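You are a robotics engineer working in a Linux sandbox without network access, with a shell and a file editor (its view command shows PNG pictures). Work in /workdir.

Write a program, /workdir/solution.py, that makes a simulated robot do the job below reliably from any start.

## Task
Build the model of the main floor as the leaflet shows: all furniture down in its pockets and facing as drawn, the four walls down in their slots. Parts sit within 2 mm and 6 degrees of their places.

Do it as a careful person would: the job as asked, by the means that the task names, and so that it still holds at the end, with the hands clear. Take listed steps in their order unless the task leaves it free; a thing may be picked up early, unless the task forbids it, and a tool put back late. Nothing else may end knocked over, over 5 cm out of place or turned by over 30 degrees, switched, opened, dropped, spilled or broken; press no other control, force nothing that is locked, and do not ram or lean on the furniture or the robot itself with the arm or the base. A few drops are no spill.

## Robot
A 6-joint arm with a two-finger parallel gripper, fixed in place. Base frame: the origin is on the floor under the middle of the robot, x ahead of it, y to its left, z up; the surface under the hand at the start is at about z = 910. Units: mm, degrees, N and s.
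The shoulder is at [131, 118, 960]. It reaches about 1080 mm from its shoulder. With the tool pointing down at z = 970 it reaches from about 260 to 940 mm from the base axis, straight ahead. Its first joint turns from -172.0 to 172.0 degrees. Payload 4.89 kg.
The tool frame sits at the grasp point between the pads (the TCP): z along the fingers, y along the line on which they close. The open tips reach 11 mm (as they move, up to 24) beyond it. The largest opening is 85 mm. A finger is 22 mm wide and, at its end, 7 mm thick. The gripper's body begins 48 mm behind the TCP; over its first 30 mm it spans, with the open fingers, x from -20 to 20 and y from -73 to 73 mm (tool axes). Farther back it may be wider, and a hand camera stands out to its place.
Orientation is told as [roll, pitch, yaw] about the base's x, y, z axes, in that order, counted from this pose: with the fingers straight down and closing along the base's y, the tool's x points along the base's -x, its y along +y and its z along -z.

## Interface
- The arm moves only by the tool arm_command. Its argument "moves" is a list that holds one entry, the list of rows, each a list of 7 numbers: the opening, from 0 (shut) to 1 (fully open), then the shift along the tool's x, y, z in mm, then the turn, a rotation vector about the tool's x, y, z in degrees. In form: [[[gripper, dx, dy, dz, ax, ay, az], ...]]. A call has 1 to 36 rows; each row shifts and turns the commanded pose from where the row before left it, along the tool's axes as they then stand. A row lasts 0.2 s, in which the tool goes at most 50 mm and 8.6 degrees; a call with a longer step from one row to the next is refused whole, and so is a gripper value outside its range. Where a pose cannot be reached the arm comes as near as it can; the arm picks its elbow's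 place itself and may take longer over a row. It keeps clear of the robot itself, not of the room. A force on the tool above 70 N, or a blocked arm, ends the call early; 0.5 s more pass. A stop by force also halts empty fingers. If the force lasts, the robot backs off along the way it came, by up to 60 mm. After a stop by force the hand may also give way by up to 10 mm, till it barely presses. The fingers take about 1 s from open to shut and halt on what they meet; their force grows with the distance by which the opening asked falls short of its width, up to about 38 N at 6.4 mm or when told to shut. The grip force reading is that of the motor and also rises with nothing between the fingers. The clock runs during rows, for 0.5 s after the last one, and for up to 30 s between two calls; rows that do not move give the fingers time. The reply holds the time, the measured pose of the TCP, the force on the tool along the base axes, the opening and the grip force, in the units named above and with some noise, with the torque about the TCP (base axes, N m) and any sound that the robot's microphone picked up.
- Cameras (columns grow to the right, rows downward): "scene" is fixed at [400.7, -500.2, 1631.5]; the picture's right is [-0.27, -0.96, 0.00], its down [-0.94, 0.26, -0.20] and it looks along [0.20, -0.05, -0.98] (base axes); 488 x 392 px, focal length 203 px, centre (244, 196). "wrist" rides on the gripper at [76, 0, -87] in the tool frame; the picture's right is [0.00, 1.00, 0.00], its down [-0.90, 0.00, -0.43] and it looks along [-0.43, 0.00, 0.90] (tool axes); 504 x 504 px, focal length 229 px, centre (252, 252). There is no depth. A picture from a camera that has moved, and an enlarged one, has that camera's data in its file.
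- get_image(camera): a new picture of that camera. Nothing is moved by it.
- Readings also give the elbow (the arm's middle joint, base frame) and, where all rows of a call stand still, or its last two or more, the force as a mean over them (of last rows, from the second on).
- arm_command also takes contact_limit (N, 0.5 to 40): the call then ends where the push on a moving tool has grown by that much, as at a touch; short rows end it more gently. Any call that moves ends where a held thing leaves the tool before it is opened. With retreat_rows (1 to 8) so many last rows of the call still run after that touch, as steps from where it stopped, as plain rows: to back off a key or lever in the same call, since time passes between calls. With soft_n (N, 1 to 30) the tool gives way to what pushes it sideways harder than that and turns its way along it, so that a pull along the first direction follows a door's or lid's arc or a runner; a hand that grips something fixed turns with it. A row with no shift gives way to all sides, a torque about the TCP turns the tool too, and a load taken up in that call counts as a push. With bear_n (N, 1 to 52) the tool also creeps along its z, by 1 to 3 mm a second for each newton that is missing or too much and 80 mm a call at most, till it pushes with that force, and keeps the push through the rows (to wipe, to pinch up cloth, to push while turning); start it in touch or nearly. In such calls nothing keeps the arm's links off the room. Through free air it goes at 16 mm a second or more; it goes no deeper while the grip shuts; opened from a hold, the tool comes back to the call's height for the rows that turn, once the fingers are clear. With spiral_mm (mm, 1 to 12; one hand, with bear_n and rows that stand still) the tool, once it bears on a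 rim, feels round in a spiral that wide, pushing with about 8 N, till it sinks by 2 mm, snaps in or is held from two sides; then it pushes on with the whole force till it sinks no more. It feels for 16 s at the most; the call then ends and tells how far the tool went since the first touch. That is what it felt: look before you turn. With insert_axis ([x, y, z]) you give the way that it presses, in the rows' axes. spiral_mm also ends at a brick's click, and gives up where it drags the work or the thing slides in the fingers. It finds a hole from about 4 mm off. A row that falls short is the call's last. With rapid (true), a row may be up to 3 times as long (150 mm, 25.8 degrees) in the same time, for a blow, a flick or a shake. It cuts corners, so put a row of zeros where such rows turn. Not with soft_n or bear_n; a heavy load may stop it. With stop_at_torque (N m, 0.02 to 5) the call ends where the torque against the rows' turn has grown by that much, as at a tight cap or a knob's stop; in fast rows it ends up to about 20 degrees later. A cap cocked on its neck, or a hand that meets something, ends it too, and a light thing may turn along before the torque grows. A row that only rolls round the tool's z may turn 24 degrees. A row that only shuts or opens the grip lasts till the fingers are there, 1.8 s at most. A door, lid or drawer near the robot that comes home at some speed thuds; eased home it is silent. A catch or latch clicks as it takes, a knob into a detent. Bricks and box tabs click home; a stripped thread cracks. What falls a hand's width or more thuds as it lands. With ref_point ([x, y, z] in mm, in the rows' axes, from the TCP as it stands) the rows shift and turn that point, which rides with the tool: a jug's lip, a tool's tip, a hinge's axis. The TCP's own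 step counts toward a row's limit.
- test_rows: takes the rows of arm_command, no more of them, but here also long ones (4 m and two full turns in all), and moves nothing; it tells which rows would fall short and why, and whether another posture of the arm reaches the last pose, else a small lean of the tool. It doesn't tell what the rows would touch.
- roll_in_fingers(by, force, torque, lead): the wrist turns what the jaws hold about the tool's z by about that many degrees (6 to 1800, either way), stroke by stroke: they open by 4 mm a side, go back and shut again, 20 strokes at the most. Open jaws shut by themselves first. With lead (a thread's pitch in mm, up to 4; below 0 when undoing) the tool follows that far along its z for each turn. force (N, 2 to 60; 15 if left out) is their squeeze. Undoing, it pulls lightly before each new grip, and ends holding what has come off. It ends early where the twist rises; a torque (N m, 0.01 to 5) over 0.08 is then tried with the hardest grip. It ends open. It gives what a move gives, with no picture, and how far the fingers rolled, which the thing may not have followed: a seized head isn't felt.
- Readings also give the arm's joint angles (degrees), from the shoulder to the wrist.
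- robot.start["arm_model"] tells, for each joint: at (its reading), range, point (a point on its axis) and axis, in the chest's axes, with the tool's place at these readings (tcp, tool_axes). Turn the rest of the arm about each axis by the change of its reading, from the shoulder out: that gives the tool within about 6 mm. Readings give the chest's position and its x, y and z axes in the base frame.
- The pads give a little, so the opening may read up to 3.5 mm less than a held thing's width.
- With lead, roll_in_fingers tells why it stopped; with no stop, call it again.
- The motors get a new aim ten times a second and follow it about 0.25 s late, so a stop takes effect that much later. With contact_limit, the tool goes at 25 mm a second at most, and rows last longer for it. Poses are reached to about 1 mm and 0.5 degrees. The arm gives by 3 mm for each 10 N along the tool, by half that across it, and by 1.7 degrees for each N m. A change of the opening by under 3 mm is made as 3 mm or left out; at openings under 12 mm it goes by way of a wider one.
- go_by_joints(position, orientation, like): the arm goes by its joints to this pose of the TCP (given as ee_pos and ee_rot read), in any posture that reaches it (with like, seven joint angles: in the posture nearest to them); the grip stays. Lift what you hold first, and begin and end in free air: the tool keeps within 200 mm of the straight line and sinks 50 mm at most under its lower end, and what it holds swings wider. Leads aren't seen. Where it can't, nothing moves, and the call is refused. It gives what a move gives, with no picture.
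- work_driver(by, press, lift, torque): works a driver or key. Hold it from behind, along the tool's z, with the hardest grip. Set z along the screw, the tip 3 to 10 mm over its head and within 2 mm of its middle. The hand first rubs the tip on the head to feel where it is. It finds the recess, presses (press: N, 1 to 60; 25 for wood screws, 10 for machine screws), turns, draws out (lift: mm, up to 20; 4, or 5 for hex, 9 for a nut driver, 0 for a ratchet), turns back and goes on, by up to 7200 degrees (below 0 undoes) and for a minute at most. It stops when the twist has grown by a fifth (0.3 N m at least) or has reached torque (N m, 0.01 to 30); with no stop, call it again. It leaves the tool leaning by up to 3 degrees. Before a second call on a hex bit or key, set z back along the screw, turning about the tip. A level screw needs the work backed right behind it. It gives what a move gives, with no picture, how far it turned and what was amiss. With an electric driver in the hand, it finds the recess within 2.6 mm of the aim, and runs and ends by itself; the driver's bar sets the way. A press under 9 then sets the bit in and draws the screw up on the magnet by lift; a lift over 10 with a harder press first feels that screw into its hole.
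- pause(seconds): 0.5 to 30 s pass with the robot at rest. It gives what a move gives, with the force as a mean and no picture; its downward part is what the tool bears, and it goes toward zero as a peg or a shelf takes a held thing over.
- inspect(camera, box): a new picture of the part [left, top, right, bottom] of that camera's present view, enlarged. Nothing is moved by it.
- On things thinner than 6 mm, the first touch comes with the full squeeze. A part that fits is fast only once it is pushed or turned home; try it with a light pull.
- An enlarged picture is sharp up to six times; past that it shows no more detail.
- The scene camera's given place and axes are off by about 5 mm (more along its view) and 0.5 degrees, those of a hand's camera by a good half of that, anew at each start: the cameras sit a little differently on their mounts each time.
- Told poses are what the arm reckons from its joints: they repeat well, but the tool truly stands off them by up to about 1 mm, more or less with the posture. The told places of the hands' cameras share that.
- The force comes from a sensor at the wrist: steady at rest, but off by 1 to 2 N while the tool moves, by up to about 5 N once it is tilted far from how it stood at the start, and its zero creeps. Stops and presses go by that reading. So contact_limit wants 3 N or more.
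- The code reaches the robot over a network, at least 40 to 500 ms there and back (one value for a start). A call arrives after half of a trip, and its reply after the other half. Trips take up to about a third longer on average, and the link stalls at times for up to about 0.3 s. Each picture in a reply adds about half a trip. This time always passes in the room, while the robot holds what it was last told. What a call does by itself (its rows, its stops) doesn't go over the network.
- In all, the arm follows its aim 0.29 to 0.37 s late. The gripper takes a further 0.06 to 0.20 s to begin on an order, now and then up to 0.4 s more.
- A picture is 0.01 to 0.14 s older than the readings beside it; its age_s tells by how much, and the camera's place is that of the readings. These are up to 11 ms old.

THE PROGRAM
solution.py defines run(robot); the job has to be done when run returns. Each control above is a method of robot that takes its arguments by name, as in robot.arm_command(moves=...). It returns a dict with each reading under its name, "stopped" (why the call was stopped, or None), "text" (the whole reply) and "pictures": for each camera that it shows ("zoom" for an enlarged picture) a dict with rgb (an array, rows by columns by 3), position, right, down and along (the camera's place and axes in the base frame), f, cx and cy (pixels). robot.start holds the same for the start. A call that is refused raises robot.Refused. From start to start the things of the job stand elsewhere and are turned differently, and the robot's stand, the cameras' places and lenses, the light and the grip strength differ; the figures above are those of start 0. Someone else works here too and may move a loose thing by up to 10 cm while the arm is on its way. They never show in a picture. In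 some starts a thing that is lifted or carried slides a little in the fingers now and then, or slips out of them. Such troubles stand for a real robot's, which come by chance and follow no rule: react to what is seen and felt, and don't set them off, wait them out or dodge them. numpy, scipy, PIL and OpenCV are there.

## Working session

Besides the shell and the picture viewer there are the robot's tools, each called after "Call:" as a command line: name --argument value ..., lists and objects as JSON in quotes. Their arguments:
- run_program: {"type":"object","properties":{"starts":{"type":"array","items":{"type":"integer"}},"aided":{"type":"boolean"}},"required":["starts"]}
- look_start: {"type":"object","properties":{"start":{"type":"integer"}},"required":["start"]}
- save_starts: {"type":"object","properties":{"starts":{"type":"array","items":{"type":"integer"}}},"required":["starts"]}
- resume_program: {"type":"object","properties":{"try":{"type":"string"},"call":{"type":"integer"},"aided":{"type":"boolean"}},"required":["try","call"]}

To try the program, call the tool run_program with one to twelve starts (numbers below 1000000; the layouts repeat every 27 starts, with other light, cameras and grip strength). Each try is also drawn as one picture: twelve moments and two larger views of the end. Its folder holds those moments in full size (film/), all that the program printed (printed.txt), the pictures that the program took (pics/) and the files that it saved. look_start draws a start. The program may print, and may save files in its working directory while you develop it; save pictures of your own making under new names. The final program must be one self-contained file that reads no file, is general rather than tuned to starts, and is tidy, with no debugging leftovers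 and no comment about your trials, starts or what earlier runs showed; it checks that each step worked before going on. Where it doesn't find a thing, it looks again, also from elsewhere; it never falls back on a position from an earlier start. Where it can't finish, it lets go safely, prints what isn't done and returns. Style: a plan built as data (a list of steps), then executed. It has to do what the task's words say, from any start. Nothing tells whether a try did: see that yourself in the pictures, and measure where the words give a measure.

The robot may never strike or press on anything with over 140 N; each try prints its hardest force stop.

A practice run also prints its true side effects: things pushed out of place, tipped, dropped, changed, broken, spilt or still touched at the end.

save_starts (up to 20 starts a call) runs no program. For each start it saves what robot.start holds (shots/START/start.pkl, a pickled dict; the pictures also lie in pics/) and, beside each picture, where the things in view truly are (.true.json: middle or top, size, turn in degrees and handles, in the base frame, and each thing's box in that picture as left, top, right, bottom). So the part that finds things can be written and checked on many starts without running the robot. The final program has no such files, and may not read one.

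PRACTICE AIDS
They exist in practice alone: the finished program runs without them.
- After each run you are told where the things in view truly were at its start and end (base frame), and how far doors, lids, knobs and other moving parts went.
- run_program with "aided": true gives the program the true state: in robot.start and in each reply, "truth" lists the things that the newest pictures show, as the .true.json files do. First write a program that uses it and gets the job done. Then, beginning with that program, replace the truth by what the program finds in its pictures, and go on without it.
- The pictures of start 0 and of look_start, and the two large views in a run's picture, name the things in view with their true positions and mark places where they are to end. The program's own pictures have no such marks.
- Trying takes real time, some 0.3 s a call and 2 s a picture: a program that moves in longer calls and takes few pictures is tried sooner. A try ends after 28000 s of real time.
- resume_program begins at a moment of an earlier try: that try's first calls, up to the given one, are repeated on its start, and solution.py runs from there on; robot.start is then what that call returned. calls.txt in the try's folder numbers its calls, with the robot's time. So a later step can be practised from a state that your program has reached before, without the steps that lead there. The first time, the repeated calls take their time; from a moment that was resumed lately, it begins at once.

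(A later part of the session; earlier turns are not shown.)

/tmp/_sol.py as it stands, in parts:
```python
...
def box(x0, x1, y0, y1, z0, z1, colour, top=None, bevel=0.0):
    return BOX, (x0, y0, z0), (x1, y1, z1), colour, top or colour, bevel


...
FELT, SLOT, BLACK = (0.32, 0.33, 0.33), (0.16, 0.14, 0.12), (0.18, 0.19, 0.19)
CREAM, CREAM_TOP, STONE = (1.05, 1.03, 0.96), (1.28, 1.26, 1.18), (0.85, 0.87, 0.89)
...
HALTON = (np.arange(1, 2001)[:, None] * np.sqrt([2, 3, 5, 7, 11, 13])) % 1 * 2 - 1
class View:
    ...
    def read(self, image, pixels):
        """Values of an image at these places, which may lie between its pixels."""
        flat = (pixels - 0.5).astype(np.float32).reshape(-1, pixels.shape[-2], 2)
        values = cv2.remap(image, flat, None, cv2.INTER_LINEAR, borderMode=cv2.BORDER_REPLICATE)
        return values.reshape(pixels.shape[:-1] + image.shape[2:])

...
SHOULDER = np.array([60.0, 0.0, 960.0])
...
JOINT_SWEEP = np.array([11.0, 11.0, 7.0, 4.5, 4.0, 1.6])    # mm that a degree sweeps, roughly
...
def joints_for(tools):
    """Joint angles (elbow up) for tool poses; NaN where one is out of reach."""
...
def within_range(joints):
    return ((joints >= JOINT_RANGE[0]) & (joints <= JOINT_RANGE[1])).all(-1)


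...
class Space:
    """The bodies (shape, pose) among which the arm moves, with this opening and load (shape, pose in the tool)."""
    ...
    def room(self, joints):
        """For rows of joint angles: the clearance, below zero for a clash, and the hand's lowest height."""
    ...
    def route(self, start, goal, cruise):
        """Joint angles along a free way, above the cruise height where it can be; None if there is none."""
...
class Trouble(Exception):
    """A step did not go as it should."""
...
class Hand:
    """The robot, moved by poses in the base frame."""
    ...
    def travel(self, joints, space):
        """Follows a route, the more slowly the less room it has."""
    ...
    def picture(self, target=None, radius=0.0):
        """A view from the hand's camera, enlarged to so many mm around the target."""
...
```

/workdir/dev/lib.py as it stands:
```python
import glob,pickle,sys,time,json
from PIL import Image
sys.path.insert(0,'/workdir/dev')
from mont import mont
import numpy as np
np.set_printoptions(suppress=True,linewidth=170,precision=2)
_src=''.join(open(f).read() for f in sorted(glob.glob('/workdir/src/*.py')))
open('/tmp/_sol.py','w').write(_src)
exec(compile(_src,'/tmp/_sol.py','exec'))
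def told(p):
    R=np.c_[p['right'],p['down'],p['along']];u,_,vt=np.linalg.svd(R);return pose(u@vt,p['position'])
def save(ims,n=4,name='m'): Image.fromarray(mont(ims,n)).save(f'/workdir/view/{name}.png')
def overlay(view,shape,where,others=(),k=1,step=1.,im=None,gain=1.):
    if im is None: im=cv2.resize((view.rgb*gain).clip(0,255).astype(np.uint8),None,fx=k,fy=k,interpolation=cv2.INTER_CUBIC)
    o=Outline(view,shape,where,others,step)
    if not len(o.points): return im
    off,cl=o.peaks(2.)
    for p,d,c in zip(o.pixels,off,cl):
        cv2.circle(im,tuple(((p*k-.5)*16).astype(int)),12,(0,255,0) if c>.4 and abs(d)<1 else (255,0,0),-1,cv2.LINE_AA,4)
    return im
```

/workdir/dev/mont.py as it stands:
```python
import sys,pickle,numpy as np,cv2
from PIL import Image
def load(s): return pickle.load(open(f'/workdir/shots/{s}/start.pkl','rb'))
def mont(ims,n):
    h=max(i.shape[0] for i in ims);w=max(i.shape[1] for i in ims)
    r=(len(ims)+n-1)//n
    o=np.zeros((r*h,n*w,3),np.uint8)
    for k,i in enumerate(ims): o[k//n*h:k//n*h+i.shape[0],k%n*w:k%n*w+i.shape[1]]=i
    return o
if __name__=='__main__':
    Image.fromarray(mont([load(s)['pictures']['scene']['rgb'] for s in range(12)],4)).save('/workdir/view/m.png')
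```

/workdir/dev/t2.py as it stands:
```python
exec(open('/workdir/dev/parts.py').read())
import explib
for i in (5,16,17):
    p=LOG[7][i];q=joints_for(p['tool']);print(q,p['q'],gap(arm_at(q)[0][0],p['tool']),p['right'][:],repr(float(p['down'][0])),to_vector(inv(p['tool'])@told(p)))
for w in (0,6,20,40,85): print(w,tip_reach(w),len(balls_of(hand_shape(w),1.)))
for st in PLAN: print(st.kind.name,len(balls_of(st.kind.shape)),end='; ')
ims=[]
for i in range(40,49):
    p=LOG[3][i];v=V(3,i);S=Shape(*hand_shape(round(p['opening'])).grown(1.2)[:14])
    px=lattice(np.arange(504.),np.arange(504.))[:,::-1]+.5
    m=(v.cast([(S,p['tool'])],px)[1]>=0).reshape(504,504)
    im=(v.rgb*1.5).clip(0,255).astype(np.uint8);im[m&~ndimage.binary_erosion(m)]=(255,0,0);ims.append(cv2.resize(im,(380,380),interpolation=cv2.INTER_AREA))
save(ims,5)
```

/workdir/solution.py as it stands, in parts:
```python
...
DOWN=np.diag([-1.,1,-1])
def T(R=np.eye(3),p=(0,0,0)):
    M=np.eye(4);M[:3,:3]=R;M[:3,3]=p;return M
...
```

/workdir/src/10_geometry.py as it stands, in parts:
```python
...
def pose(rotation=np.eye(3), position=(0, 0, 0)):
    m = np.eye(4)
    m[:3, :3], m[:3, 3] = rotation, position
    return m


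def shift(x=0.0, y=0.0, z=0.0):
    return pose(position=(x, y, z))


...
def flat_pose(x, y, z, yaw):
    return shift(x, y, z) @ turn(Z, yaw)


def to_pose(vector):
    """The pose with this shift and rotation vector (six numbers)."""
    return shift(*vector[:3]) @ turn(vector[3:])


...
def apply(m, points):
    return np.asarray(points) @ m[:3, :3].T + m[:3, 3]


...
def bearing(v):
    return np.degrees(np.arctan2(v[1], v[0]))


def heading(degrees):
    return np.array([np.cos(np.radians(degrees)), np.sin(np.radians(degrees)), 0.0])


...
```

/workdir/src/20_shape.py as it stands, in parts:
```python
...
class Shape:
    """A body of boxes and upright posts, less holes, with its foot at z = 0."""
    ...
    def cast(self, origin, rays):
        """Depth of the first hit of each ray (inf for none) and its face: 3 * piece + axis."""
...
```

View /workdir/view/m.png

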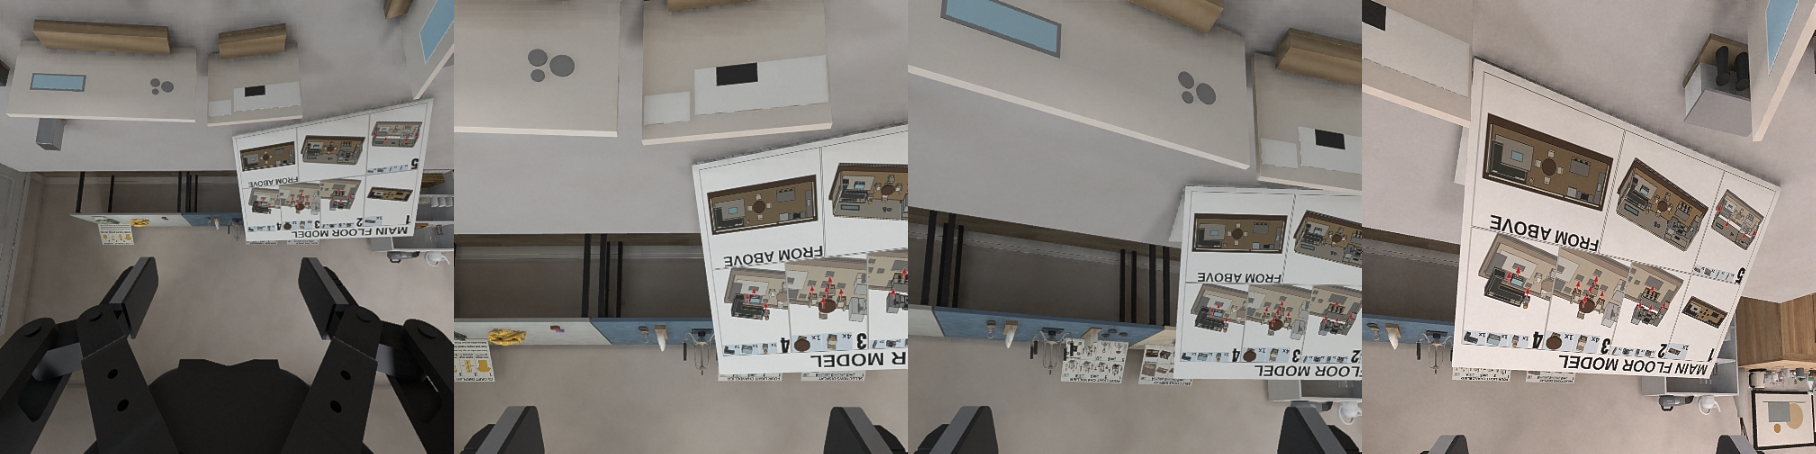

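```bash
cd /workdir; sed -i 's/    p=LOG\[3\]\[i\];v=V(3,i);S=/    p=LOG[3][i];v=V(3,i)\n    if p["rgb"].shape[0]!=504: continue\n    S=/' dev/t2.py; python3 dev/t2.py >/dev/null
```

```text
(no output)
```

View /workdir/view/m.png

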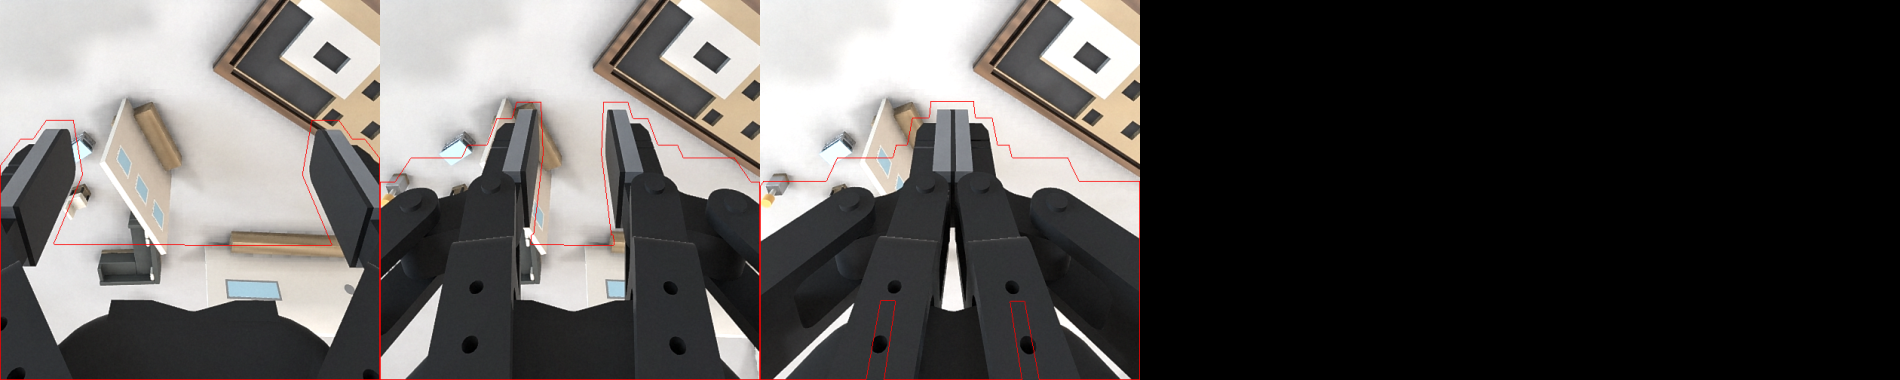

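```bash
cd /workdir; cat > src/80_room.py <<'E'


# ------------------------------------------------ what stands on the table

TABLE_HEIGHT, WALL_HEIGHT, LEAFLET_HEIGHT = 910.0, 128.0, 270.0


@dataclass(eq=False)
class Thing:
    kind: Kind
    pose: np.ndarray
    step: Step = None       # the step that it has been built in by

    @property
    def body(self):
        return self.kind.shape, self.pose

    @property
    def centre(self):
        return apply(self.pose, self.kind.shape.centre)


def about_axis(degrees, radius, z):
    return (SHOULDER + radius * heading(degrees)) * (1, 1, 0) + z * Z


def slab(towards, near, top):
    """A body that begins so far from the arm's first axis, in this direction."""
    return Shape(box(near, 1600, -1500, 1500, 600, top, STONE)), flat_pose(*SHOULDER[:2], 0, towards)


class Workplace:
    """The hand, what is known of the things around it, and the ways to look at them."""

    def __init__(self, robot):
        self.hand, self.things, self.level = Hand(robot), [], TABLE_HEIGHT
        self.edge = 0.0, 400.0      # direction and distance of the table's near edge
        self.unseen = []            # space that may hold things not yet found
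        eye = robot.start["pictures"]["scene"]["position"]
        self.fixtures = [(Shape(box(-40, 40, -40, 40, -30, 60, BLACK)), shift(*eye))]

    def bodies(self, *but):
        return [thing.body for thing in self.things if thing not in but]

    def space(self, *but, opening=None, load=None):
        bodies = [slab(*self.edge, self.level), *self.fixtures, *self.unseen, *self.bodies(*but)]
        return Space(bodies, self.hand.opening if opening is None else opening, load)

    def go(self, tool, space=None):
        space = space or self.space()
        joints = space.route(self.hand.joints, joints_for(tool), self.level + WALL_HEIGHT + 12)
        if joints is None:
            raise Trouble("no free way for the arm")
        stopped = self.hand.travel(joints, space)
        if stopped:
            raise Trouble(f"the arm was stopped: {stopped}")

    def viewpoints(self, target, distance, slant, azimuth=None, roll=180, points=None, blockers=()):
        """Tool poses, best first, from which the camera sees a target about as wished."""
        a, b, c, d, e, f = HALTON.T
        slants = np.clip(slant + 55 * b ** 3, 0, 62)
        azimuths = (azimuth or 0) + (180 * a if azimuth is None else 180 * a ** 3)
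        distances = distance * 1.7 ** (0.6 * c ** 3 + 0.4 * c ** 4)
        sight = Rotation.from_euler("ZYZ", np.c_[azimuths, 180 - slants, roll * d], degrees=True)
        tools = np.tile(np.eye(4), (len(a), 1, 1))
        tools[:, :3, :3] = (sight * Rotation.from_euler("YX", np.c_[8 + 8 * e, 12 * f], degrees=True)).as_matrix()
        eyes = target - distances[:, None] * sight.apply(Z)
        tools[:, :3, 3] = eyes - tools[:, :3, :3] @ self.hand.lens[:3, 3]
        joints = joints_for(tools)
        cost = (((slants - slant) / 12) ** 2 + (np.log(distances / distance) / 0.25) ** 2
                + (0 if azimuth is None else (180 * a ** 3 / 25) ** 2)
                + norm((joints - self.hand.joints) * JOINT_SWEEP, axis=1) / 400 + 3 * (1 + tools[:, 2, 2]))
        reachable = np.flatnonzero(within_range(joints))
        order, space, chosen = reachable[np.argsort(cost[reachable])], self.space(), []
        for first in range(0, len(order), 40):
            batch = order[first:first + 40]
            for i in batch[space.room(joints[batch])[0] > 12]:
                chosen.append((cost[i] + 25 * hidden(points, eyes[i], blockers), i))
            if chosen and min(chosen)[0] < cost[batch[-1]]:
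                break
        return [tools[i] for _, i in sorted(chosen)]

    def look(self, target, radius, *wishes, **more):
        """Goes where the target can be seen and takes a picture of it."""
        for tool in self.viewpoints(target, *wishes, **more)[:4]:
            space = self.space()
            joints = space.route(self.hand.joints, joints_for(tool), self.level + WALL_HEIGHT + 12)
            if joints is not None and not self.hand.travel(joints, space):
                return self.hand.picture(target, radius)
        raise Trouble("no place to look from")


def hidden(points, eye, bodies):
    """The share of these points that the bodies hide from the eye."""
    if points is None:
        return 0.0
    covered = np.zeros(len(points), bool)
    for shape, where in bodies:
        covered |= shape.cast(apply(inv(where), eye), (points - eye) @ where[:3, :3])[0] < 0.99
    return covered.mean()
E
cat > dev/e4.py <<'E'
import pickle
class Spy:
    def __init__(s,r): s.r=r;s.start=r.start;s.log=[];s.last=r.start;s.truth={};s.note(r.start)
    def note(s,rep):
        for t in rep.get('truth') or []: s.truth[(t['name'],tuple(t['centre']))]={k:v for k,v in t.items() if k!='box'}
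    def __getattr__(s,n):
        def call(**kw):
            rep=getattr(s.r,n)(**kw);s.note(rep)
            if 'ee_pos' in rep: s.last=rep
            for p in rep.get('pictures',{}).values():
                s.log.append(dict(p,ee_pos=s.last['ee_pos'],ee_rot=s.last['ee_rot'],opening=s.last['opening']))
            return rep
        return call
def run(robot):
    robot=Spy(robot);w=Workplace(robot)
    b=[t for t in robot.start['truth'] if t['name']=='model base'][0]
    c=np.array(b['centre'])+10*Z;ahead=bearing(c-SHOULDER)
    w.edge=ahead,215
    w.unseen=[slab(ahead,560,w.level+LEAFLET_HEIGHT),slab(ahead,330,w.level+WALL_HEIGHT)]
    try:
        w.look(about_axis(ahead,360,w.level),900,400,0,ahead,10)
        for az,sl in ((0,8),(90,8),(-90,8),(160,10),(20,45),(-80,45)):
            w.look(c,190,370,sl,ahead+az,10)
        for r,bs in ((470,(-36,0,36)),(700,(42,21,0,-21,-42)),(930,(-36,-18,0,18,36))):
            for d in bs:
                w.look(about_axis(ahead+d,r,w.level),230,410,0)
    except Trouble as e: print(e)
    pickle.dump((robot.log,list(robot.truth.values()),robot.start['pictures']),open('log.pkl','wb'))
E
cat src/*.py dev/e4.py > solution.py
cat > dev/fake.py <<'E'
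exec(open('/workdir/dev/lib.py').read())
class Fake:
    """kinematics only, blank pictures"""
    class Refused(Exception): pass
    def __init__(s,k):
        s.start=pickle.load(open(f'/workdir/shots/{k}/start.pkl','rb'));s.start['truth']=json.load(open(f'/workdir/shots/{k}/pics/000_scene.true.json'))['things']
        s.T=pose(Rotation.from_euler('xyz',s.start['ee_rot'],degrees=True).as_matrix(),s.start['ee_pos'])@DOWN;s.rows=0;s.calls=0;s.g=1
        s.lens=inv(s.T)@told(s.start['pictures']['wrist'])
    def arm_command(s,moves,**kw):
        s.calls+=1;assert len(moves[0])<=36
        for r in moves[0]:
            assert norm(r[1:4])<=50 and norm(r[4:])<=8.6,r
            s.T=s.T@to_pose(np.array(r[1:]));s.rows+=1;s.g=r[0]
        return dict(stopped=None,ee_pos=s.T[:3,3].copy(),ee_rot=Rotation.from_matrix((s.T@DOWN)[:3,:3]).as_euler('xyz',degrees=True),opening=s.g*85.2,text='')
    def inspect(s,camera,box):
        C=s.T@s.lens;k=504/(box[2]-box[0])
        print(' pic',C[:3,3].round(),joints_for(s.T).round(),np.round(box),s.rows,round(time.time()-t0,1))
        return dict(pictures=dict(zoom=dict(rgb=np.zeros((504,504,3),np.uint8),position=C[:3,3],right=C[:3,0],down=C[:3,1],along=C[:3,2],f=229.4*k,cx=(252-box[0])*k,cy=(252-box[1])*k)))
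t0=time.time()
if __name__=='__main__':
    import os;os.chdir('/tmp');exec(open('/workdir/dev/e4.py').read());run(Fake(int(sys.argv[1])))
E
python3 dev/fake.py 10
```

```text
 pic [ 417.  -45. 1314.] [-29.  -9.  85.  73.  84. -12.] [  0.   0. 502. 502.] 10 0.1
 pic [ 621.  -71. 1290.] [-21.  17.  62.  84.  87.  -6.] [112.  34. 382. 303.] 21 0.1
 pic [ 683. -132. 1297.] [-18.  20.  57.  78.  88. -92.] [132.  37. 398. 303.] 41 0.2
 pic [ 696.  -32. 1297.] [-20.  20.  57.  80.  95.  68.] [ 98.  10. 381. 292.] 72 0.3
 pic [ 749. -105. 1294.] [-22.  18.  58.  73.  85. 172.] [138.  47. 399. 309.] 94 0.3
 pic [ 455. -133. 1219.] [-36. -12. 105. 113.  76. -38.] [160.  87. 403. 331.] 137 0.6
 pic [ 676.  210. 1250.] [  8.  20.  61.  77. 118. 106.] [158.  97. 370. 309.] 161 0.8
 pic [ 402. -322. 1320.] [-50.   5.  73.  76.  99. -49.] [129.  41. 412. 324.] 183 0.9
 pic [ 526.  -59. 1318.] [-32.   2.  76.  74.  86.  40.] [ 99.  20. 393. 314.] 199 1.0
 pic [ 472.  226. 1320.] [ 0. -4. 81. 70. 84. 73.] [128.  38. 412. 322.] 209 1.1
 pic [ 635.  399. 1323.] [ 17.  15.  65.  89.  81. 132.] [111.  66. 380. 335.] 218 1.1
 pic [ 740.  167. 1318.] [  2.  16.  61.  81.  91. 168.] [ 95.  12. 394. 311.] 231 1.2
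 pic [ 754.  -88. 1320.] [-18.  16.  62.  83.  94. 169.] [ 82.  19. 377. 314.] 241 1.3
 pic [ 677. -331. 1320.] [-39.  16.  61.  82.  95. 170.] [ 79.  14. 378. 313.] 251 1.3
 pic [ 517. -530. 1321.] [-59.  16.  62.  84.  98. 172.] [ 65.  20. 362. 317.] 261 1.4
 pic [ 713. -572. 1331.] [-54.  40.  31.  94.  86. 136.] [103.  77. 362. 336.] 272 1.5
 pic [ 865. -351. 1319.] [-36.  45.  22.  89.  93. 126.] [ 56.  33. 349. 326.] 288 1.6
 pic [ 939. -128. 1318.] [-20.  47.  18.  80.  82. 164.] [119.  53. 395. 328.] 303 1.7
 pic [ 930.   81. 1347.] [-11.  47.  17.  82.  69. 122.] [ 93.  81. 342. 331.] 320 1.7
 pic [ 832.  355. 1347.] [ 10.  34.  42. 100.  77. 143.] [ 93.  81. 342. 331.] 330 1.8
```

```bash
cd /workdir; sed -i 's/w.edge=ahead,215/w.edge=ahead+8,190/' dev/e4.py; cat src/*.py dev/e4.py > solution.py; for s in 0 11 13 22; do python3 dev/fake.py $s | tail -1; done
```

```text
 pic [ 946.  -30. 1318.] [-12.  45.  21.  82.  84. 171.] [119.  52. 395. 328.] 346 2.0
 pic [ 863. -354. 1319.] [-36.  45.  22.  89.  93. 126.] [ 56.  33. 349. 326.] 350 1.8
 pic [ 298.  801. 1331.] [ 57.  43.  24.  84.  76. 102.] [110.  60. 373. 322.] 444 1.7
 pic [ 913.   89. 1339.] [   0.   48.   11.   74.   93. -148.] [107.  52. 371. 316.] 392 1.5
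```

Call:
run_program --starts '[0,1,10,11,13,14,15,19,21,25]' --aided true

```text
start 0: the program ran to its end; ended at 86 s after 41 calls; force stops 0; side effects: none; picture: runs/008_start0/film.png
truly, at the start (base frame, mm): model base middle [561.0, -380.0, 920.0], turned -136.0 degrees; model sink counter middle [633.0, -54.0, 935.0], turned 160.0 degrees; model range middle [999.0, -170.0, 935.0], turned -150.0 degrees; model fridge middle [198.0, -650.0, 947.0], turned 139.0 degrees; model island middle [949.0, -19.0, 931.0], turned 34.0 degrees; model dining table middle [967.0, -256.0, 928.0], turned -156.0 degrees; model chair middle [198.0, -794.0, 931.0], turned 90.0 degrees; model chair middle [281.0, -495.0, 931.0], turned -95.0 degrees; model chair middle [674.0, -133.0, 931.0], turned -83.0 degrees; model chair middle [838.0, -146.0, 931.0], turned 153.0 degrees; model sofa middle [428.0, -840.0, 929.0], turned 179.0 degrees; model coffee table middle [232.0, -419.0, 921.0], turned 17.0 degrees; model lamp table middle [431.0, -648.0, 933.0], turned 126.0 degrees; model mirror wall middle [631.0, -630.0, 977.0], turned -157.0 degrees; model cupboard wall middle [825.0, -382.0, 977.0], turned -130.0 degrees; model wide window wall middle [794.0, -224.0, 977.0], turned -26.0 degrees
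truly, at the end (base frame, mm): model base middle [561.0, -380.0, 920.0], turned -136.0 degrees; model sink counter middle [633.0, -54.0, 935.0], turned 160.0 degrees; model range middle [999.0, -170.0, 935.0], turned -150.0 degrees; model fridge middle [198.0, -650.0, 947.0], turned 139.0 degrees; model island middle [949.0, -19.0, 931.0], turned 34.0 degrees; model dining table middle [967.0, -256.0, 928.0], turned -156.0 degrees; model chair middle [198.0, -794.0, 931.0], turned 90.0 degrees; model chair middle [281.0, -495.0, 931.0], turned -95.0 degrees; model chair middle [674.0, -133.0, 931.0], turned -83.0 degrees; model chair middle [838.0, -146.0, 931.0], turned 153.0 degrees; model sofa middle [428.0, -840.0, 929.0], turned 179.0 degrees; model coffee table middle [232.0, -419.0, 921.0], turned 17.0 degrees; model lamp table middle [431.0, -648.0, 933.0], turned 126.0 degrees; model mirror wall middle [631.0, -630.0, 977.0], turned -157.0 degrees; model cupboard wall middle [825.0, -382.0, 977.0], turned -130.0 degrees; model wide window wall middle [794.0, -224.0, 977.0], turned -26.0 degrees

start 1: the program ran to its end; ended at 94 s after 41 calls; force stops 0; side effects: none; picture: runs/008_start1/film.png
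truly, at the start (base frame, mm): model base middle [660.0, -84.0, 920.0], turned -91.0 degrees; model sink counter middle [491.0, 305.0, 935.0], turned 175.0 degrees; model range middle [786.0, 222.0, 935.0], turned -151.0 degrees; model fridge middle [691.0, -490.0, 947.0], turned 112.0 degrees; model island middle [815.0, 342.0, 931.0], turned 84.0 degrees; model dining table middle [680.0, 331.0, 928.0], turned 62.0 degrees; model chair middle [779.0, -581.0, 931.0], turned 147.0 degrees; model chair middle [915.0, 23.0, 931.0], turned 82.0 degrees; model chair middle [909.0, 341.0, 931.0], turned 18.0 degrees; model sofa middle [963.0, -452.0, 929.0], turned -130.0 degrees; model lamp table middle [503.0, -258.0, 933.0], turned 142.0 degrees; model mirror wall middle [841.0, -142.0, 977.0], turned -86.0 degrees; model cupboard wall middle [847.0, 83.0, 977.0], turned -102.0 degrees; model wide window wall middle [632.0, 232.0, 977.0], turned -7.0 degrees; model three window wall middle [615.0, -376.0, 977.0], turned -1.0 degrees; wall rest middle [615.0, -376.0, 920.0], turned -1.0 degrees
truly, at the end (base frame, mm): model base middle [660.0, -84.0, 920.0], turned -91.0 degrees; model sink counter middle [491.0, 305.0, 935.0], turned 175.0 degrees; model range middle [786.0, 222.0, 935.0], turned -151.0 degrees; model island middle [815.0, 342.0, 931.0], turned 84.0 degrees; model dining table middle [680.0, 331.0, 928.0], turned 62.0 degrees; model chair middle [909.0, 341.0, 931.0], turned 18.0 degrees; model sofa middle [963.0, -452.0, 929.0], turned -130.0 degrees; model lamp table middle [503.0, -258.0, 933.0], turned 142.0 degrees; model mirror wall middle [841.0, -142.0, 977.0], turned -86.0 degrees; model cupboard wall middle [847.0, 83.0, 977.0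], turned -102.0 degrees; model wide window wall middle [632.0, 232.0, 977.0], turned -7.0 degrees; model three window wall middle [615.0, -376.0, 977.0], turned -1.0 degrees; model leaflet middle [1099.0, 254.0, 1043.0], turned -93.0 degrees; wall rest middle [632.0, 232.0, 920.0], turned -7.0 degrees; wall rest middle [847.0, 83.0, 920.0], turned -102.0 degrees

start 10: the program ran to its end; ended at 96 s after 41 calls; force stops 0; side effects: none; picture: runs/008_start10/film.png
truly, at the start (base frame, mm): model base middle [690.0, -80.0, 920.0], turned -89.0 degrees; model sink counter middle [694.0, 387.0, 935.0], turned 119.0 degrees; model range middle [590.0, 298.0, 935.0], turned 20.0 degrees; model fridge middle [498.0, -193.0, 947.0], turned -140.0 degrees; model island middle [872.0, 295.0, 931.0], turned -91.0 degrees; model dining table middle [563.0, 186.0, 928.0], turned 91.0 degrees; model chair middle [861.0, -427.0, 931.0], turned 89.0 degrees; model chair middle [561.0, -381.0, 931.0], turned -34.0 degrees; model chair middle [806.0, 352.0, 931.0], turned -105.0 degrees; model chair middle [762.0, 278.0, 931.0], turned 96.0 degrees; model sofa middle [1003.0, -384.0, 929.0], turned -56.0 degrees; model coffee table middle [676.0, -478.0, 921.0], turned -176.0 degrees; model lamp table middle [571.0, -465.0, 933.0], turned 100.0 degrees; model mirror wall middle [859.0, -191.0, 977.0], turned -87.0 degrees; model cupboard wall middle [950.0, -35.0, 977.0], turned -108.0 degrees; model wide window wall middle [738.0, 196.0, 977.0], turned -8.0 degrees
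truly, at the end (base frame, mm): model base middle [690.0, -80.0, 920.0], turned -89.0 degrees; model sink counter middle [694.0, 387.0, 935.0], turned 119.0 degrees; model range middle [590.0, 298.0, 935.0], turned 20.0 degrees; model fridge middle [498.0, -193.0, 947.0], turned -140.0 degrees; model island middle [872.0, 295.0, 931.0], turned -91.0 degrees; model dining table middle [563.0, 186.0, 928.0], turned 91.0 degrees; model chair middle [561.0, -381.0, 931.0], turned -34.0 degrees; model chair middle [806.0, 352.0, 931.0], turned -105.0 degrees; model chair middle [762.0, 278.0, 931.0], turned 96.0 degrees; model sofa middle [1003.0, -384.0, 929.0], turned -56.0 degrees; model coffee table middle [676.0, -478.0, 921.0], turned -176.0 degrees; model lamp table middle [571.0, -465.0, 933.0], turned 100.0 degrees; model mirror wall middle [859.0, -191.0, 977.0], turned -87.0 degrees; model cupboard wall middle [950.0, -35.0, 977.0], turned -108.0 degrees; model wide window wall middle [738.0, 196.0, 977.0], turned -8.0 degrees; model three window wall middle [745.0, -349.0, 977.0], turned 10.0 degrees

start 11: the program ran to its end; ended at 74 s after 33 calls; force stops 0; side effects: none; picture: runs/008_start11/film.png
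truly, at the start (base frame, mm): model base middle [348.0, -529.0, 920.0], turned -134.0 degrees; model sink counter middle [379.0, -304.0, 935.0], turned 62.0 degrees; model range middle [474.0, -92.0, 935.0], turned 74.0 degrees; model fridge middle [72.0, -574.0, 947.0], turned 20.0 degrees; model island middle [711.0, -142.0, 931.0], turned 16.0 degrees; model dining table middle [485.0, -232.0, 928.0], turned 24.0 degrees; model chair middle [19.0, -811.0, 931.0], turned -110.0 degrees; model chair middle [262.0, -833.0, 931.0], turned -167.0 degrees; model chair middle [767.0, -381.0, 931.0], turned -130.0 degrees; model chair middle [554.0, -110.0, 931.0], turned 39.0 degrees; model sofa middle [168.0, -1003.0, 929.0], turned 6.0 degrees; model coffee table middle [-25.0, -687.0, 921.0], turned 102.0 degrees; model lamp table middle [498.0, -816.0, 933.0], turned -153.0 degrees; model mirror wall middle [382.0, -722.0, 977.0], turned -142.0 degrees; model cupboard wall middle [542.0, -560.0, 977.0], turned -131.0 degrees; model wide window wall middle [604.0, -330.0, 977.0], turned -33.0 degrees
truly, at the end (base frame, mm): model base middle [348.0, -529.0, 920.0], turned -134.0 degrees; model sink counter middle [379.0, -304.0, 935.0], turned 62.0 degrees; model range middle [474.0, -92.0, 935.0], turned 74.0 degrees; model fridge middle [72.0, -574.0, 947.0], turned 20.0 degrees; model island middle [711.0, -142.0, 931.0], turned 16.0 degrees; model dining table middle [485.0, -232.0, 928.0], turned 24.0 degrees; model chair middle [19.0, -811.0, 931.0], turned -110.0 degrees; model chair middle [262.0, -833.0, 931.0], turned -167.0 degrees; model chair middle [767.0, -381.0, 931.0], turned -130.0 degrees; model chair middle [554.0, -110.0, 931.0], turned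 39.0 degrees; model sofa middle [168.0, -1003.0, 929.0], turned 6.0 degrees; model coffee table middle [-25.0, -687.0, 921.0], turned 102.0 degrees; model lamp table middle [498.0, -816.0, 933.0], turned -153.0 degrees; model mirror wall middle [382.0, -722.0, 977.0], turned -142.0 degrees; model cupboard wall middle [542.0, -560.0, 977.0], turned -131.0 degrees; model wide window wall middle [604.0, -330.0, 977.0], turned -33.0 degrees
no place to look from

start 13: the program ran to its end; ended at 113 s after 44 calls; force stops 0; side effects: none; picture: runs/008_start13/film.png
truly, at the start (base frame, mm): model base middle [532.0, 361.0, 920.0], turned -47.0 degrees; model sink counter middle [130.0, 445.0, 935.0], turned -76.0 degrees; model range middle [338.0, 289.0, 935.0], turned -93.0 degrees; model fridge middle [935.0, 138.0, 947.0], turned -15.0 degrees; model island middle [630.0, 601.0, 931.0], turned -52.0 degrees; model dining table middle [248.0, 812.0, 928.0], turned -57.0 degrees; model chair middle [464.0, 247.0, 931.0], turned 9.0 degrees; model chair middle [675.0, 74.0, 931.0], turned -91.0 degrees; model chair middle [406.0, 695.0, 931.0], turned 12.0 degrees; model chair middle [314.0, 655.0, 931.0], turned -9.0 degrees; model sofa middle [818.0, 88.0, 929.0], turned 29.0 degrees; model coffee table middle [562.0, 145.0, 921.0], turned 122.0 degrees; model lamp table middle [821.0, -67.0, 933.0], turned 12.0 degrees; model mirror wall middle [713.0, 377.0, 977.0], turned -43.0 degrees; model cupboard wall middle [572.0, 537.0, 977.0], turned -35.0 degrees; model wide window wall middle [284.0, 511.0, 977.0], turned 59.0 degrees
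truly, at the end (base frame, mm): model base middle [532.0, 361.0, 920.0], turned -47.0 degrees; model sink counter middle [130.0, 445.0, 935.0], turned -76.0 degrees; model range middle [338.0, 289.0, 935.0], turned -93.0 degrees; model fridge middle [935.0, 138.0, 947.0], turned -15.0 degrees; model island middle [630.0, 601.0, 931.0], turned -52.0 degrees; model dining table middle [248.0, 812.0, 928.0], turned -57.0 degrees; model chair middle [464.0, 247.0, 931.0], turned 9.0 degrees; model chair middle [406.0, 695.0, 931.0], turned 12.0 degrees; model chair middle [314.0, 655.0, 931.0], turned -9.0 degrees; model sofa middle [818.0, 88.0, 929.0], turned 29.0 degrees; model lamp table middle [821.0, -67.0, 933.0], turned 12.0 degrees; model mirror wall middle [713.0, 377.0, 977.0], turned -43.0 degrees; model cupboard wall middle [572.0, 537.0, 977.0], turned -35.0 degrees; model wide window wall middle [284.0, 511.0, 977.0], turned 59.0 degrees; model three window wall middle [765.0, 209.0, 977.0], turned 40.0 degrees; model leaflet middle [428.0, 880.0, 1043.0], turned -47.0 degrees

start 14: the program ran to its end; ended at 91 s after 41 calls; force stops 0; side effects: none; picture: runs/008_start14/film.png
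truly, at the start (base frame, mm): model base middle [363.0, -466.0, 920.0], turned 54.0 degrees; model sink counter middle [559.0, -101.0, 935.0], turned -114.0 degrees; model range middle [669.0, -233.0, 935.0], turned -174.0 degrees; model fridge middle [4.0, -872.0, 947.0], turned -122.0 degrees; model island middle [764.0, -388.0, 931.0], turned -171.0 degrees; model dining table middle [829.0, -304.0, 928.0], turned -61.0 degrees; model chair middle [94.0, -613.0, 931.0], turned -170.0 degrees; model chair middle [89.0, -704.0, 931.0], turned 116.0 degrees; model chair middle [688.0, -150.0, 931.0], turned -59.0 degrees; model chair middle [758.0, -196.0, 931.0], turned 28.0 degrees; model sofa middle [137.0, -842.0, 929.0], turned -153.0 degrees; model coffee table middle [289.0, -980.0, 921.0], turned 43.0 degrees; model lamp table middle [1.0, -588.0, 933.0], turned 55.0 degrees; model mirror wall middle [512.0, -709.0, 977.0], turned -136.0 degrees; model cupboard wall middle [633.0, -507.0, 977.0], turned -147.0 degrees; model wide window wall middle [620.0, -321.0, 977.0], turned -61.0 degrees
truly, at the end (base frame, mm): model base middle [363.0, -466.0, 920.0], turned 54.0 degrees; model sink counter middle [559.0, -101.0, 935.0], turned -114.0 degrees; model range middle [669.0, -233.0, 935.0], turned -174.0 degrees; model fridge middle [4.0, -872.0, 947.0], turned -122.0 degrees; model island middle [764.0, -388.0, 931.0], turned -171.0 degrees; model dining table middle [829.0, -304.0, 928.0], turned -61.0 degrees; model chair middle [94.0, -613.0, 931.0], turned -170.0 degrees; model chair middle [89.0, -704.0, 931.0], turned 116.0 degrees; model chair middle [688.0, -150.0, 931.0], turned -59.0 degrees; model chair middle [758.0, -196.0, 931.0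], turned 28.0 degrees; model sofa middle [137.0, -842.0, 929.0], turned -153.0 degrees; model coffee table middle [289.0, -980.0, 921.0], turned 43.0 degrees; model lamp table middle [1.0, -588.0, 933.0], turned 55.0 degrees; model mirror wall middle [512.0, -709.0, 977.0], turned -136.0 degrees; model cupboard wall middle [633.0, -507.0, 977.0], turned -147.0 degrees; model wide window wall middle [620.0, -321.0, 977.0], turned -61.0 degrees

start 15: the program ran to its end; ended at 101 s after 42 calls; force stops 0; side effects: none; picture: runs/008_start15/film.png
truly, at the start (base frame, mm): model base middle [694.0, -32.0, 920.0], turned -92.0 degrees; model sink counter middle [586.0, 402.0, 935.0], turned 168.0 degrees; model range middle [736.0, 357.0, 935.0], turned -21.0 degrees; model fridge middle [782.0, -378.0, 947.0], turned 36.0 degrees; model island middle [837.0, 334.0, 931.0], turned -55.0 degrees; model dining table middle [457.0, 199.0, 928.0], turned -151.0 degrees; model chair middle [783.0, -495.0, 931.0], turned 69.0 degrees; model chair middle [598.0, -341.0, 931.0], turned 107.0 degrees; model chair middle [819.0, 421.0, 931.0], turned -84.0 degrees; model chair middle [942.0, -29.0, 931.0], turned -53.0 degrees; model sofa middle [1083.0, -211.0, 929.0], turned 128.0 degrees; model coffee table middle [498.0, -121.0, 921.0], turned -24.0 degrees; model lamp table middle [533.0, -23.0, 933.0], turned -174.0 degrees; model mirror wall middle [839.0, -152.0, 977.0], turned -91.0 degrees; model cupboard wall middle [845.0, 116.0, 977.0], turned -78.0 degrees; model wide window wall middle [666.0, 246.0, 977.0], turned 2.0 degrees
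truly, at the end (base frame, mm): model base middle [694.0, -32.0, 920.0], turned -92.0 degrees; model sink counter middle [586.0, 402.0, 935.0], turned 168.0 degrees; model range middle [736.0, 357.0, 935.0], turned -21.0 degrees; model fridge middle [782.0, -378.0, 947.0], turned 36.0 degrees; model island middle [837.0, 334.0, 931.0], turned -55.0 degrees; model dining table middle [457.0, 199.0, 928.0], turned -151.0 degrees; model chair middle [783.0, -495.0, 931.0], turned 69.0 degrees; model chair middle [598.0, -341.0, 931.0], turned 107.0 degrees; model chair middle [819.0, 421.0, 931.0], turned -84.0 degrees; model chair middle [942.0, -29.0, 931.0], turned -53.0 degrees; model sofa middle [1083.0, -211.0, 929.0], turned 128.0 degrees; model coffee table middle [498.0, -121.0, 921.0], turned -24.0 degrees; model lamp table middle [533.0, -23.0, 933.0], turned -174.0 degrees; model mirror wall middle [839.0, -152.0, 977.0], turned -91.0 degrees; model cupboard wall middle [845.0, 116.0, 977.0], turned -78.0 degrees; model wide window wall middle [666.0, 246.0, 977.0], turned 2.0 degrees

start 19: the program ran to its end; ended at 101 s after 41 calls; force stops 0; side effects: none; picture: runs/008_start19/film.png
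truly, at the start (base frame, mm): model base middle [626.0, -124.0, 920.0], turned -83.0 degrees; model sink counter middle [758.0, 324.0, 935.0], turned 145.0 degrees; model range middle [513.0, 330.0, 935.0], turned 155.0 degrees; model fridge middle [776.0, -482.0, 947.0], turned -90.0 degrees; model island middle [389.0, 120.0, 931.0], turned -26.0 degrees; model dining table middle [732.0, 202.0, 928.0], turned -93.0 degrees; model chair middle [868.0, -535.0, 931.0], turned 78.0 degrees; model chair middle [501.0, 200.0, 931.0], turned -90.0 degrees; model chair middle [867.0, -81.0, 931.0], turned 143.0 degrees; model sofa middle [891.0, -254.0, 929.0], turned 85.0 degrees; model mirror wall middle [790.0, -223.0, 977.0], turned -88.0 degrees; model cupboard wall middle [835.0, 21.0, 977.0], turned -104.0 degrees; model wide window wall middle [622.0, 162.0, 977.0], turned 19.0 degrees; model three window wall middle [663.0, -413.0, 977.0], turned -3.0 degrees; wall rest middle [622.0, 162.0, 920.0], turned 19.0 degrees; wall rest middle [790.0, -223.0, 920.0], turned -88.0 degrees
truly, at the end (base frame, mm): model base middle [626.0, -124.0, 920.0], turned -83.0 degrees; model sink counter middle [758.0, 324.0, 935.0], turned 145.0 degrees; model range middle [513.0, 330.0, 935.0], turned 155.0 degrees; model island middle [389.0, 120.0, 931.0], turned -26.0 degrees; model dining table middle [732.0, 202.0, 928.0], turned -93.0 degrees; model chair middle [501.0, 200.0, 931.0], turned -90.0 degrees; model sofa middle [891.0, -254.0, 929.0], turned 85.0 degrees; model mirror wall middle [790.0, -223.0, 977.0], turned -88.0 degrees; model cupboard wall middle [835.0, 21.0, 977.0], turned -104.0 degrees; model wide window wall middle [622.0, 162.0, 977.0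], turned 19.0 degrees; model leaflet middle [937.0, 327.0, 1043.0], turned -94.0 degrees; wall rest middle [622.0, 162.0, 920.0], turned 19.0 degrees
truly, parts that move: middle island unit drawer slides from 0 (shut) to 475 (open) mm: 0 at the start, 0 to 0 on the way, 0 at the end

start 21: the program ran to its end; ended at 98 s after 43 calls; force stops 0; side effects: none; picture: runs/008_start21/film.png
truly, at the start (base frame, mm): model base middle [743.0, -160.0, 920.0], turned -88.0 degrees; model sink counter middle [622.0, 302.0, 935.0], turned -58.0 degrees; model range middle [594.0, 167.0, 935.0], turned 36.0 degrees; model fridge middle [591.0, -293.0, 947.0], turned 133.0 degrees; model island middle [841.0, 219.0, 931.0], turned 173.0 degrees; model dining table middle [589.0, -47.0, 928.0], turned -124.0 degrees; model chair middle [570.0, -188.0, 931.0], turned -131.0 degrees; model chair middle [593.0, -498.0, 931.0], turned 23.0 degrees; model chair middle [916.0, 61.0, 931.0], turned 116.0 degrees; model chair middle [595.0, 88.0, 931.0], turned 143.0 degrees; model sofa middle [889.0, -607.0, 929.0], turned 141.0 degrees; model coffee table middle [573.0, -601.0, 921.0], turned 33.0 degrees; model lamp table middle [782.0, -587.0, 933.0], turned -36.0 degrees; model mirror wall middle [908.0, -314.0, 977.0], turned -95.0 degrees; model cupboard wall middle [909.0, -48.0, 977.0], turned -74.0 degrees; model wide window wall middle [809.0, 145.0, 977.0], turned -5.0 degrees
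truly, at the end (base frame, mm): model base middle [743.0, -160.0, 920.0], turned -88.0 degrees; model sink counter middle [622.0, 302.0, 935.0], turned -58.0 degrees; model range middle [594.0, 167.0, 935.0], turned 36.0 degrees; model fridge middle [591.0, -293.0, 947.0], turned 133.0 degrees; model island middle [841.0, 219.0, 931.0], turned 173.0 degrees; model dining table middle [589.0, -47.0, 928.0], turned -124.0 degrees; model chair middle [570.0, -188.0, 931.0], turned -131.0 degrees; model chair middle [593.0, -498.0, 931.0], turned 23.0 degrees; model chair middle [916.0, 61.0, 931.0], turned 116.0 degrees; model chair middle [595.0, 88.0, 931.0], turned 143.0 degrees; model sofa middle [889.0, -607.0, 929.0], turned 141.0 degrees; model coffee table middle [573.0, -601.0, 921.0], turned 33.0 degrees; model lamp table middle [782.0, -587.0, 933.0], turned -36.0 degrees; model mirror wall middle [908.0, -314.0, 977.0], turned -95.0 degrees; model cupboard wall middle [909.0, -48.0, 977.0], turned -74.0 degrees; model wide window wall middle [809.0, 145.0, 977.0], turned -5.0 degrees

start 25: the program ran to its end; ended at 84 s after 41 calls; force stops 0; side effects: none; picture: runs/008_start25/film.png
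truly, at the start (base frame, mm): model base middle [615.0, 101.0, 920.0], turned -20.0 degrees; model sink counter middle [564.0, 322.0, 935.0], turned -126.0 degrees; model range middle [709.0, 400.0, 935.0], turned 161.0 degrees; model fridge middle [792.0, -158.0, 947.0], turned 36.0 degrees; model island middle [868.0, 334.0, 931.0], turned -111.0 degrees; model dining table middle [759.0, 480.0, 928.0], turned -78.0 degrees; model chair middle [577.0, -346.0, 931.0], turned 137.0 degrees; model chair middle [670.0, -248.0, 931.0], turned -140.0 degrees; model chair middle [815.0, 405.0, 931.0], turned 19.0 degrees; model sofa middle [1032.0, -338.0, 929.0], turned 59.0 degrees; model coffee table middle [797.0, -387.0, 921.0], turned -114.0 degrees; model lamp table middle [730.0, -270.0, 933.0], turned -170.0 degrees; model mirror wall middle [926.0, -57.0, 977.0], turned -108.0 degrees; model cupboard wall middle [921.0, 205.0, 977.0], turned -89.0 degrees; model wide window wall middle [698.0, 327.0, 977.0], turned -3.0 degrees; model three window wall middle [641.0, -164.0, 977.0], turned -9.0 degrees
truly, at the end (base frame, mm): model base middle [615.0, 101.0, 920.0], turned -20.0 degrees; model sink counter middle [564.0, 322.0, 935.0], turned -126.0 degrees; model range middle [709.0, 400.0, 935.0], turned 161.0 degrees; model fridge middle [792.0, -158.0, 947.0], turned 36.0 degrees; model island middle [868.0, 334.0, 931.0], turned -111.0 degrees; model dining table middle [759.0, 480.0, 928.0], turned -78.0 degrees; model chair middle [577.0, -346.0, 931.0], turned 137.0 degrees; model chair middle [670.0, -248.0, 931.0], turned -140.0 degrees; model chair middle [750.0, 557.0, 931.0], turned -9.0 degrees; model chair middle [815.0, 405.0, 931.0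], turned 19.0 degrees; model sofa middle [1032.0, -338.0, 929.0], turned 59.0 degrees; model coffee table middle [797.0, -387.0, 921.0], turned -114.0 degrees; model lamp table middle [730.0, -270.0, 933.0], turned -170.0 degrees; model mirror wall middle [926.0, -57.0, 977.0], turned -108.0 degrees; model cupboard wall middle [921.0, 205.0, 977.0], turned -89.0 degrees; model wide window wall middle [698.0, 327.0, 977.0], turned -3.0 degrees
```

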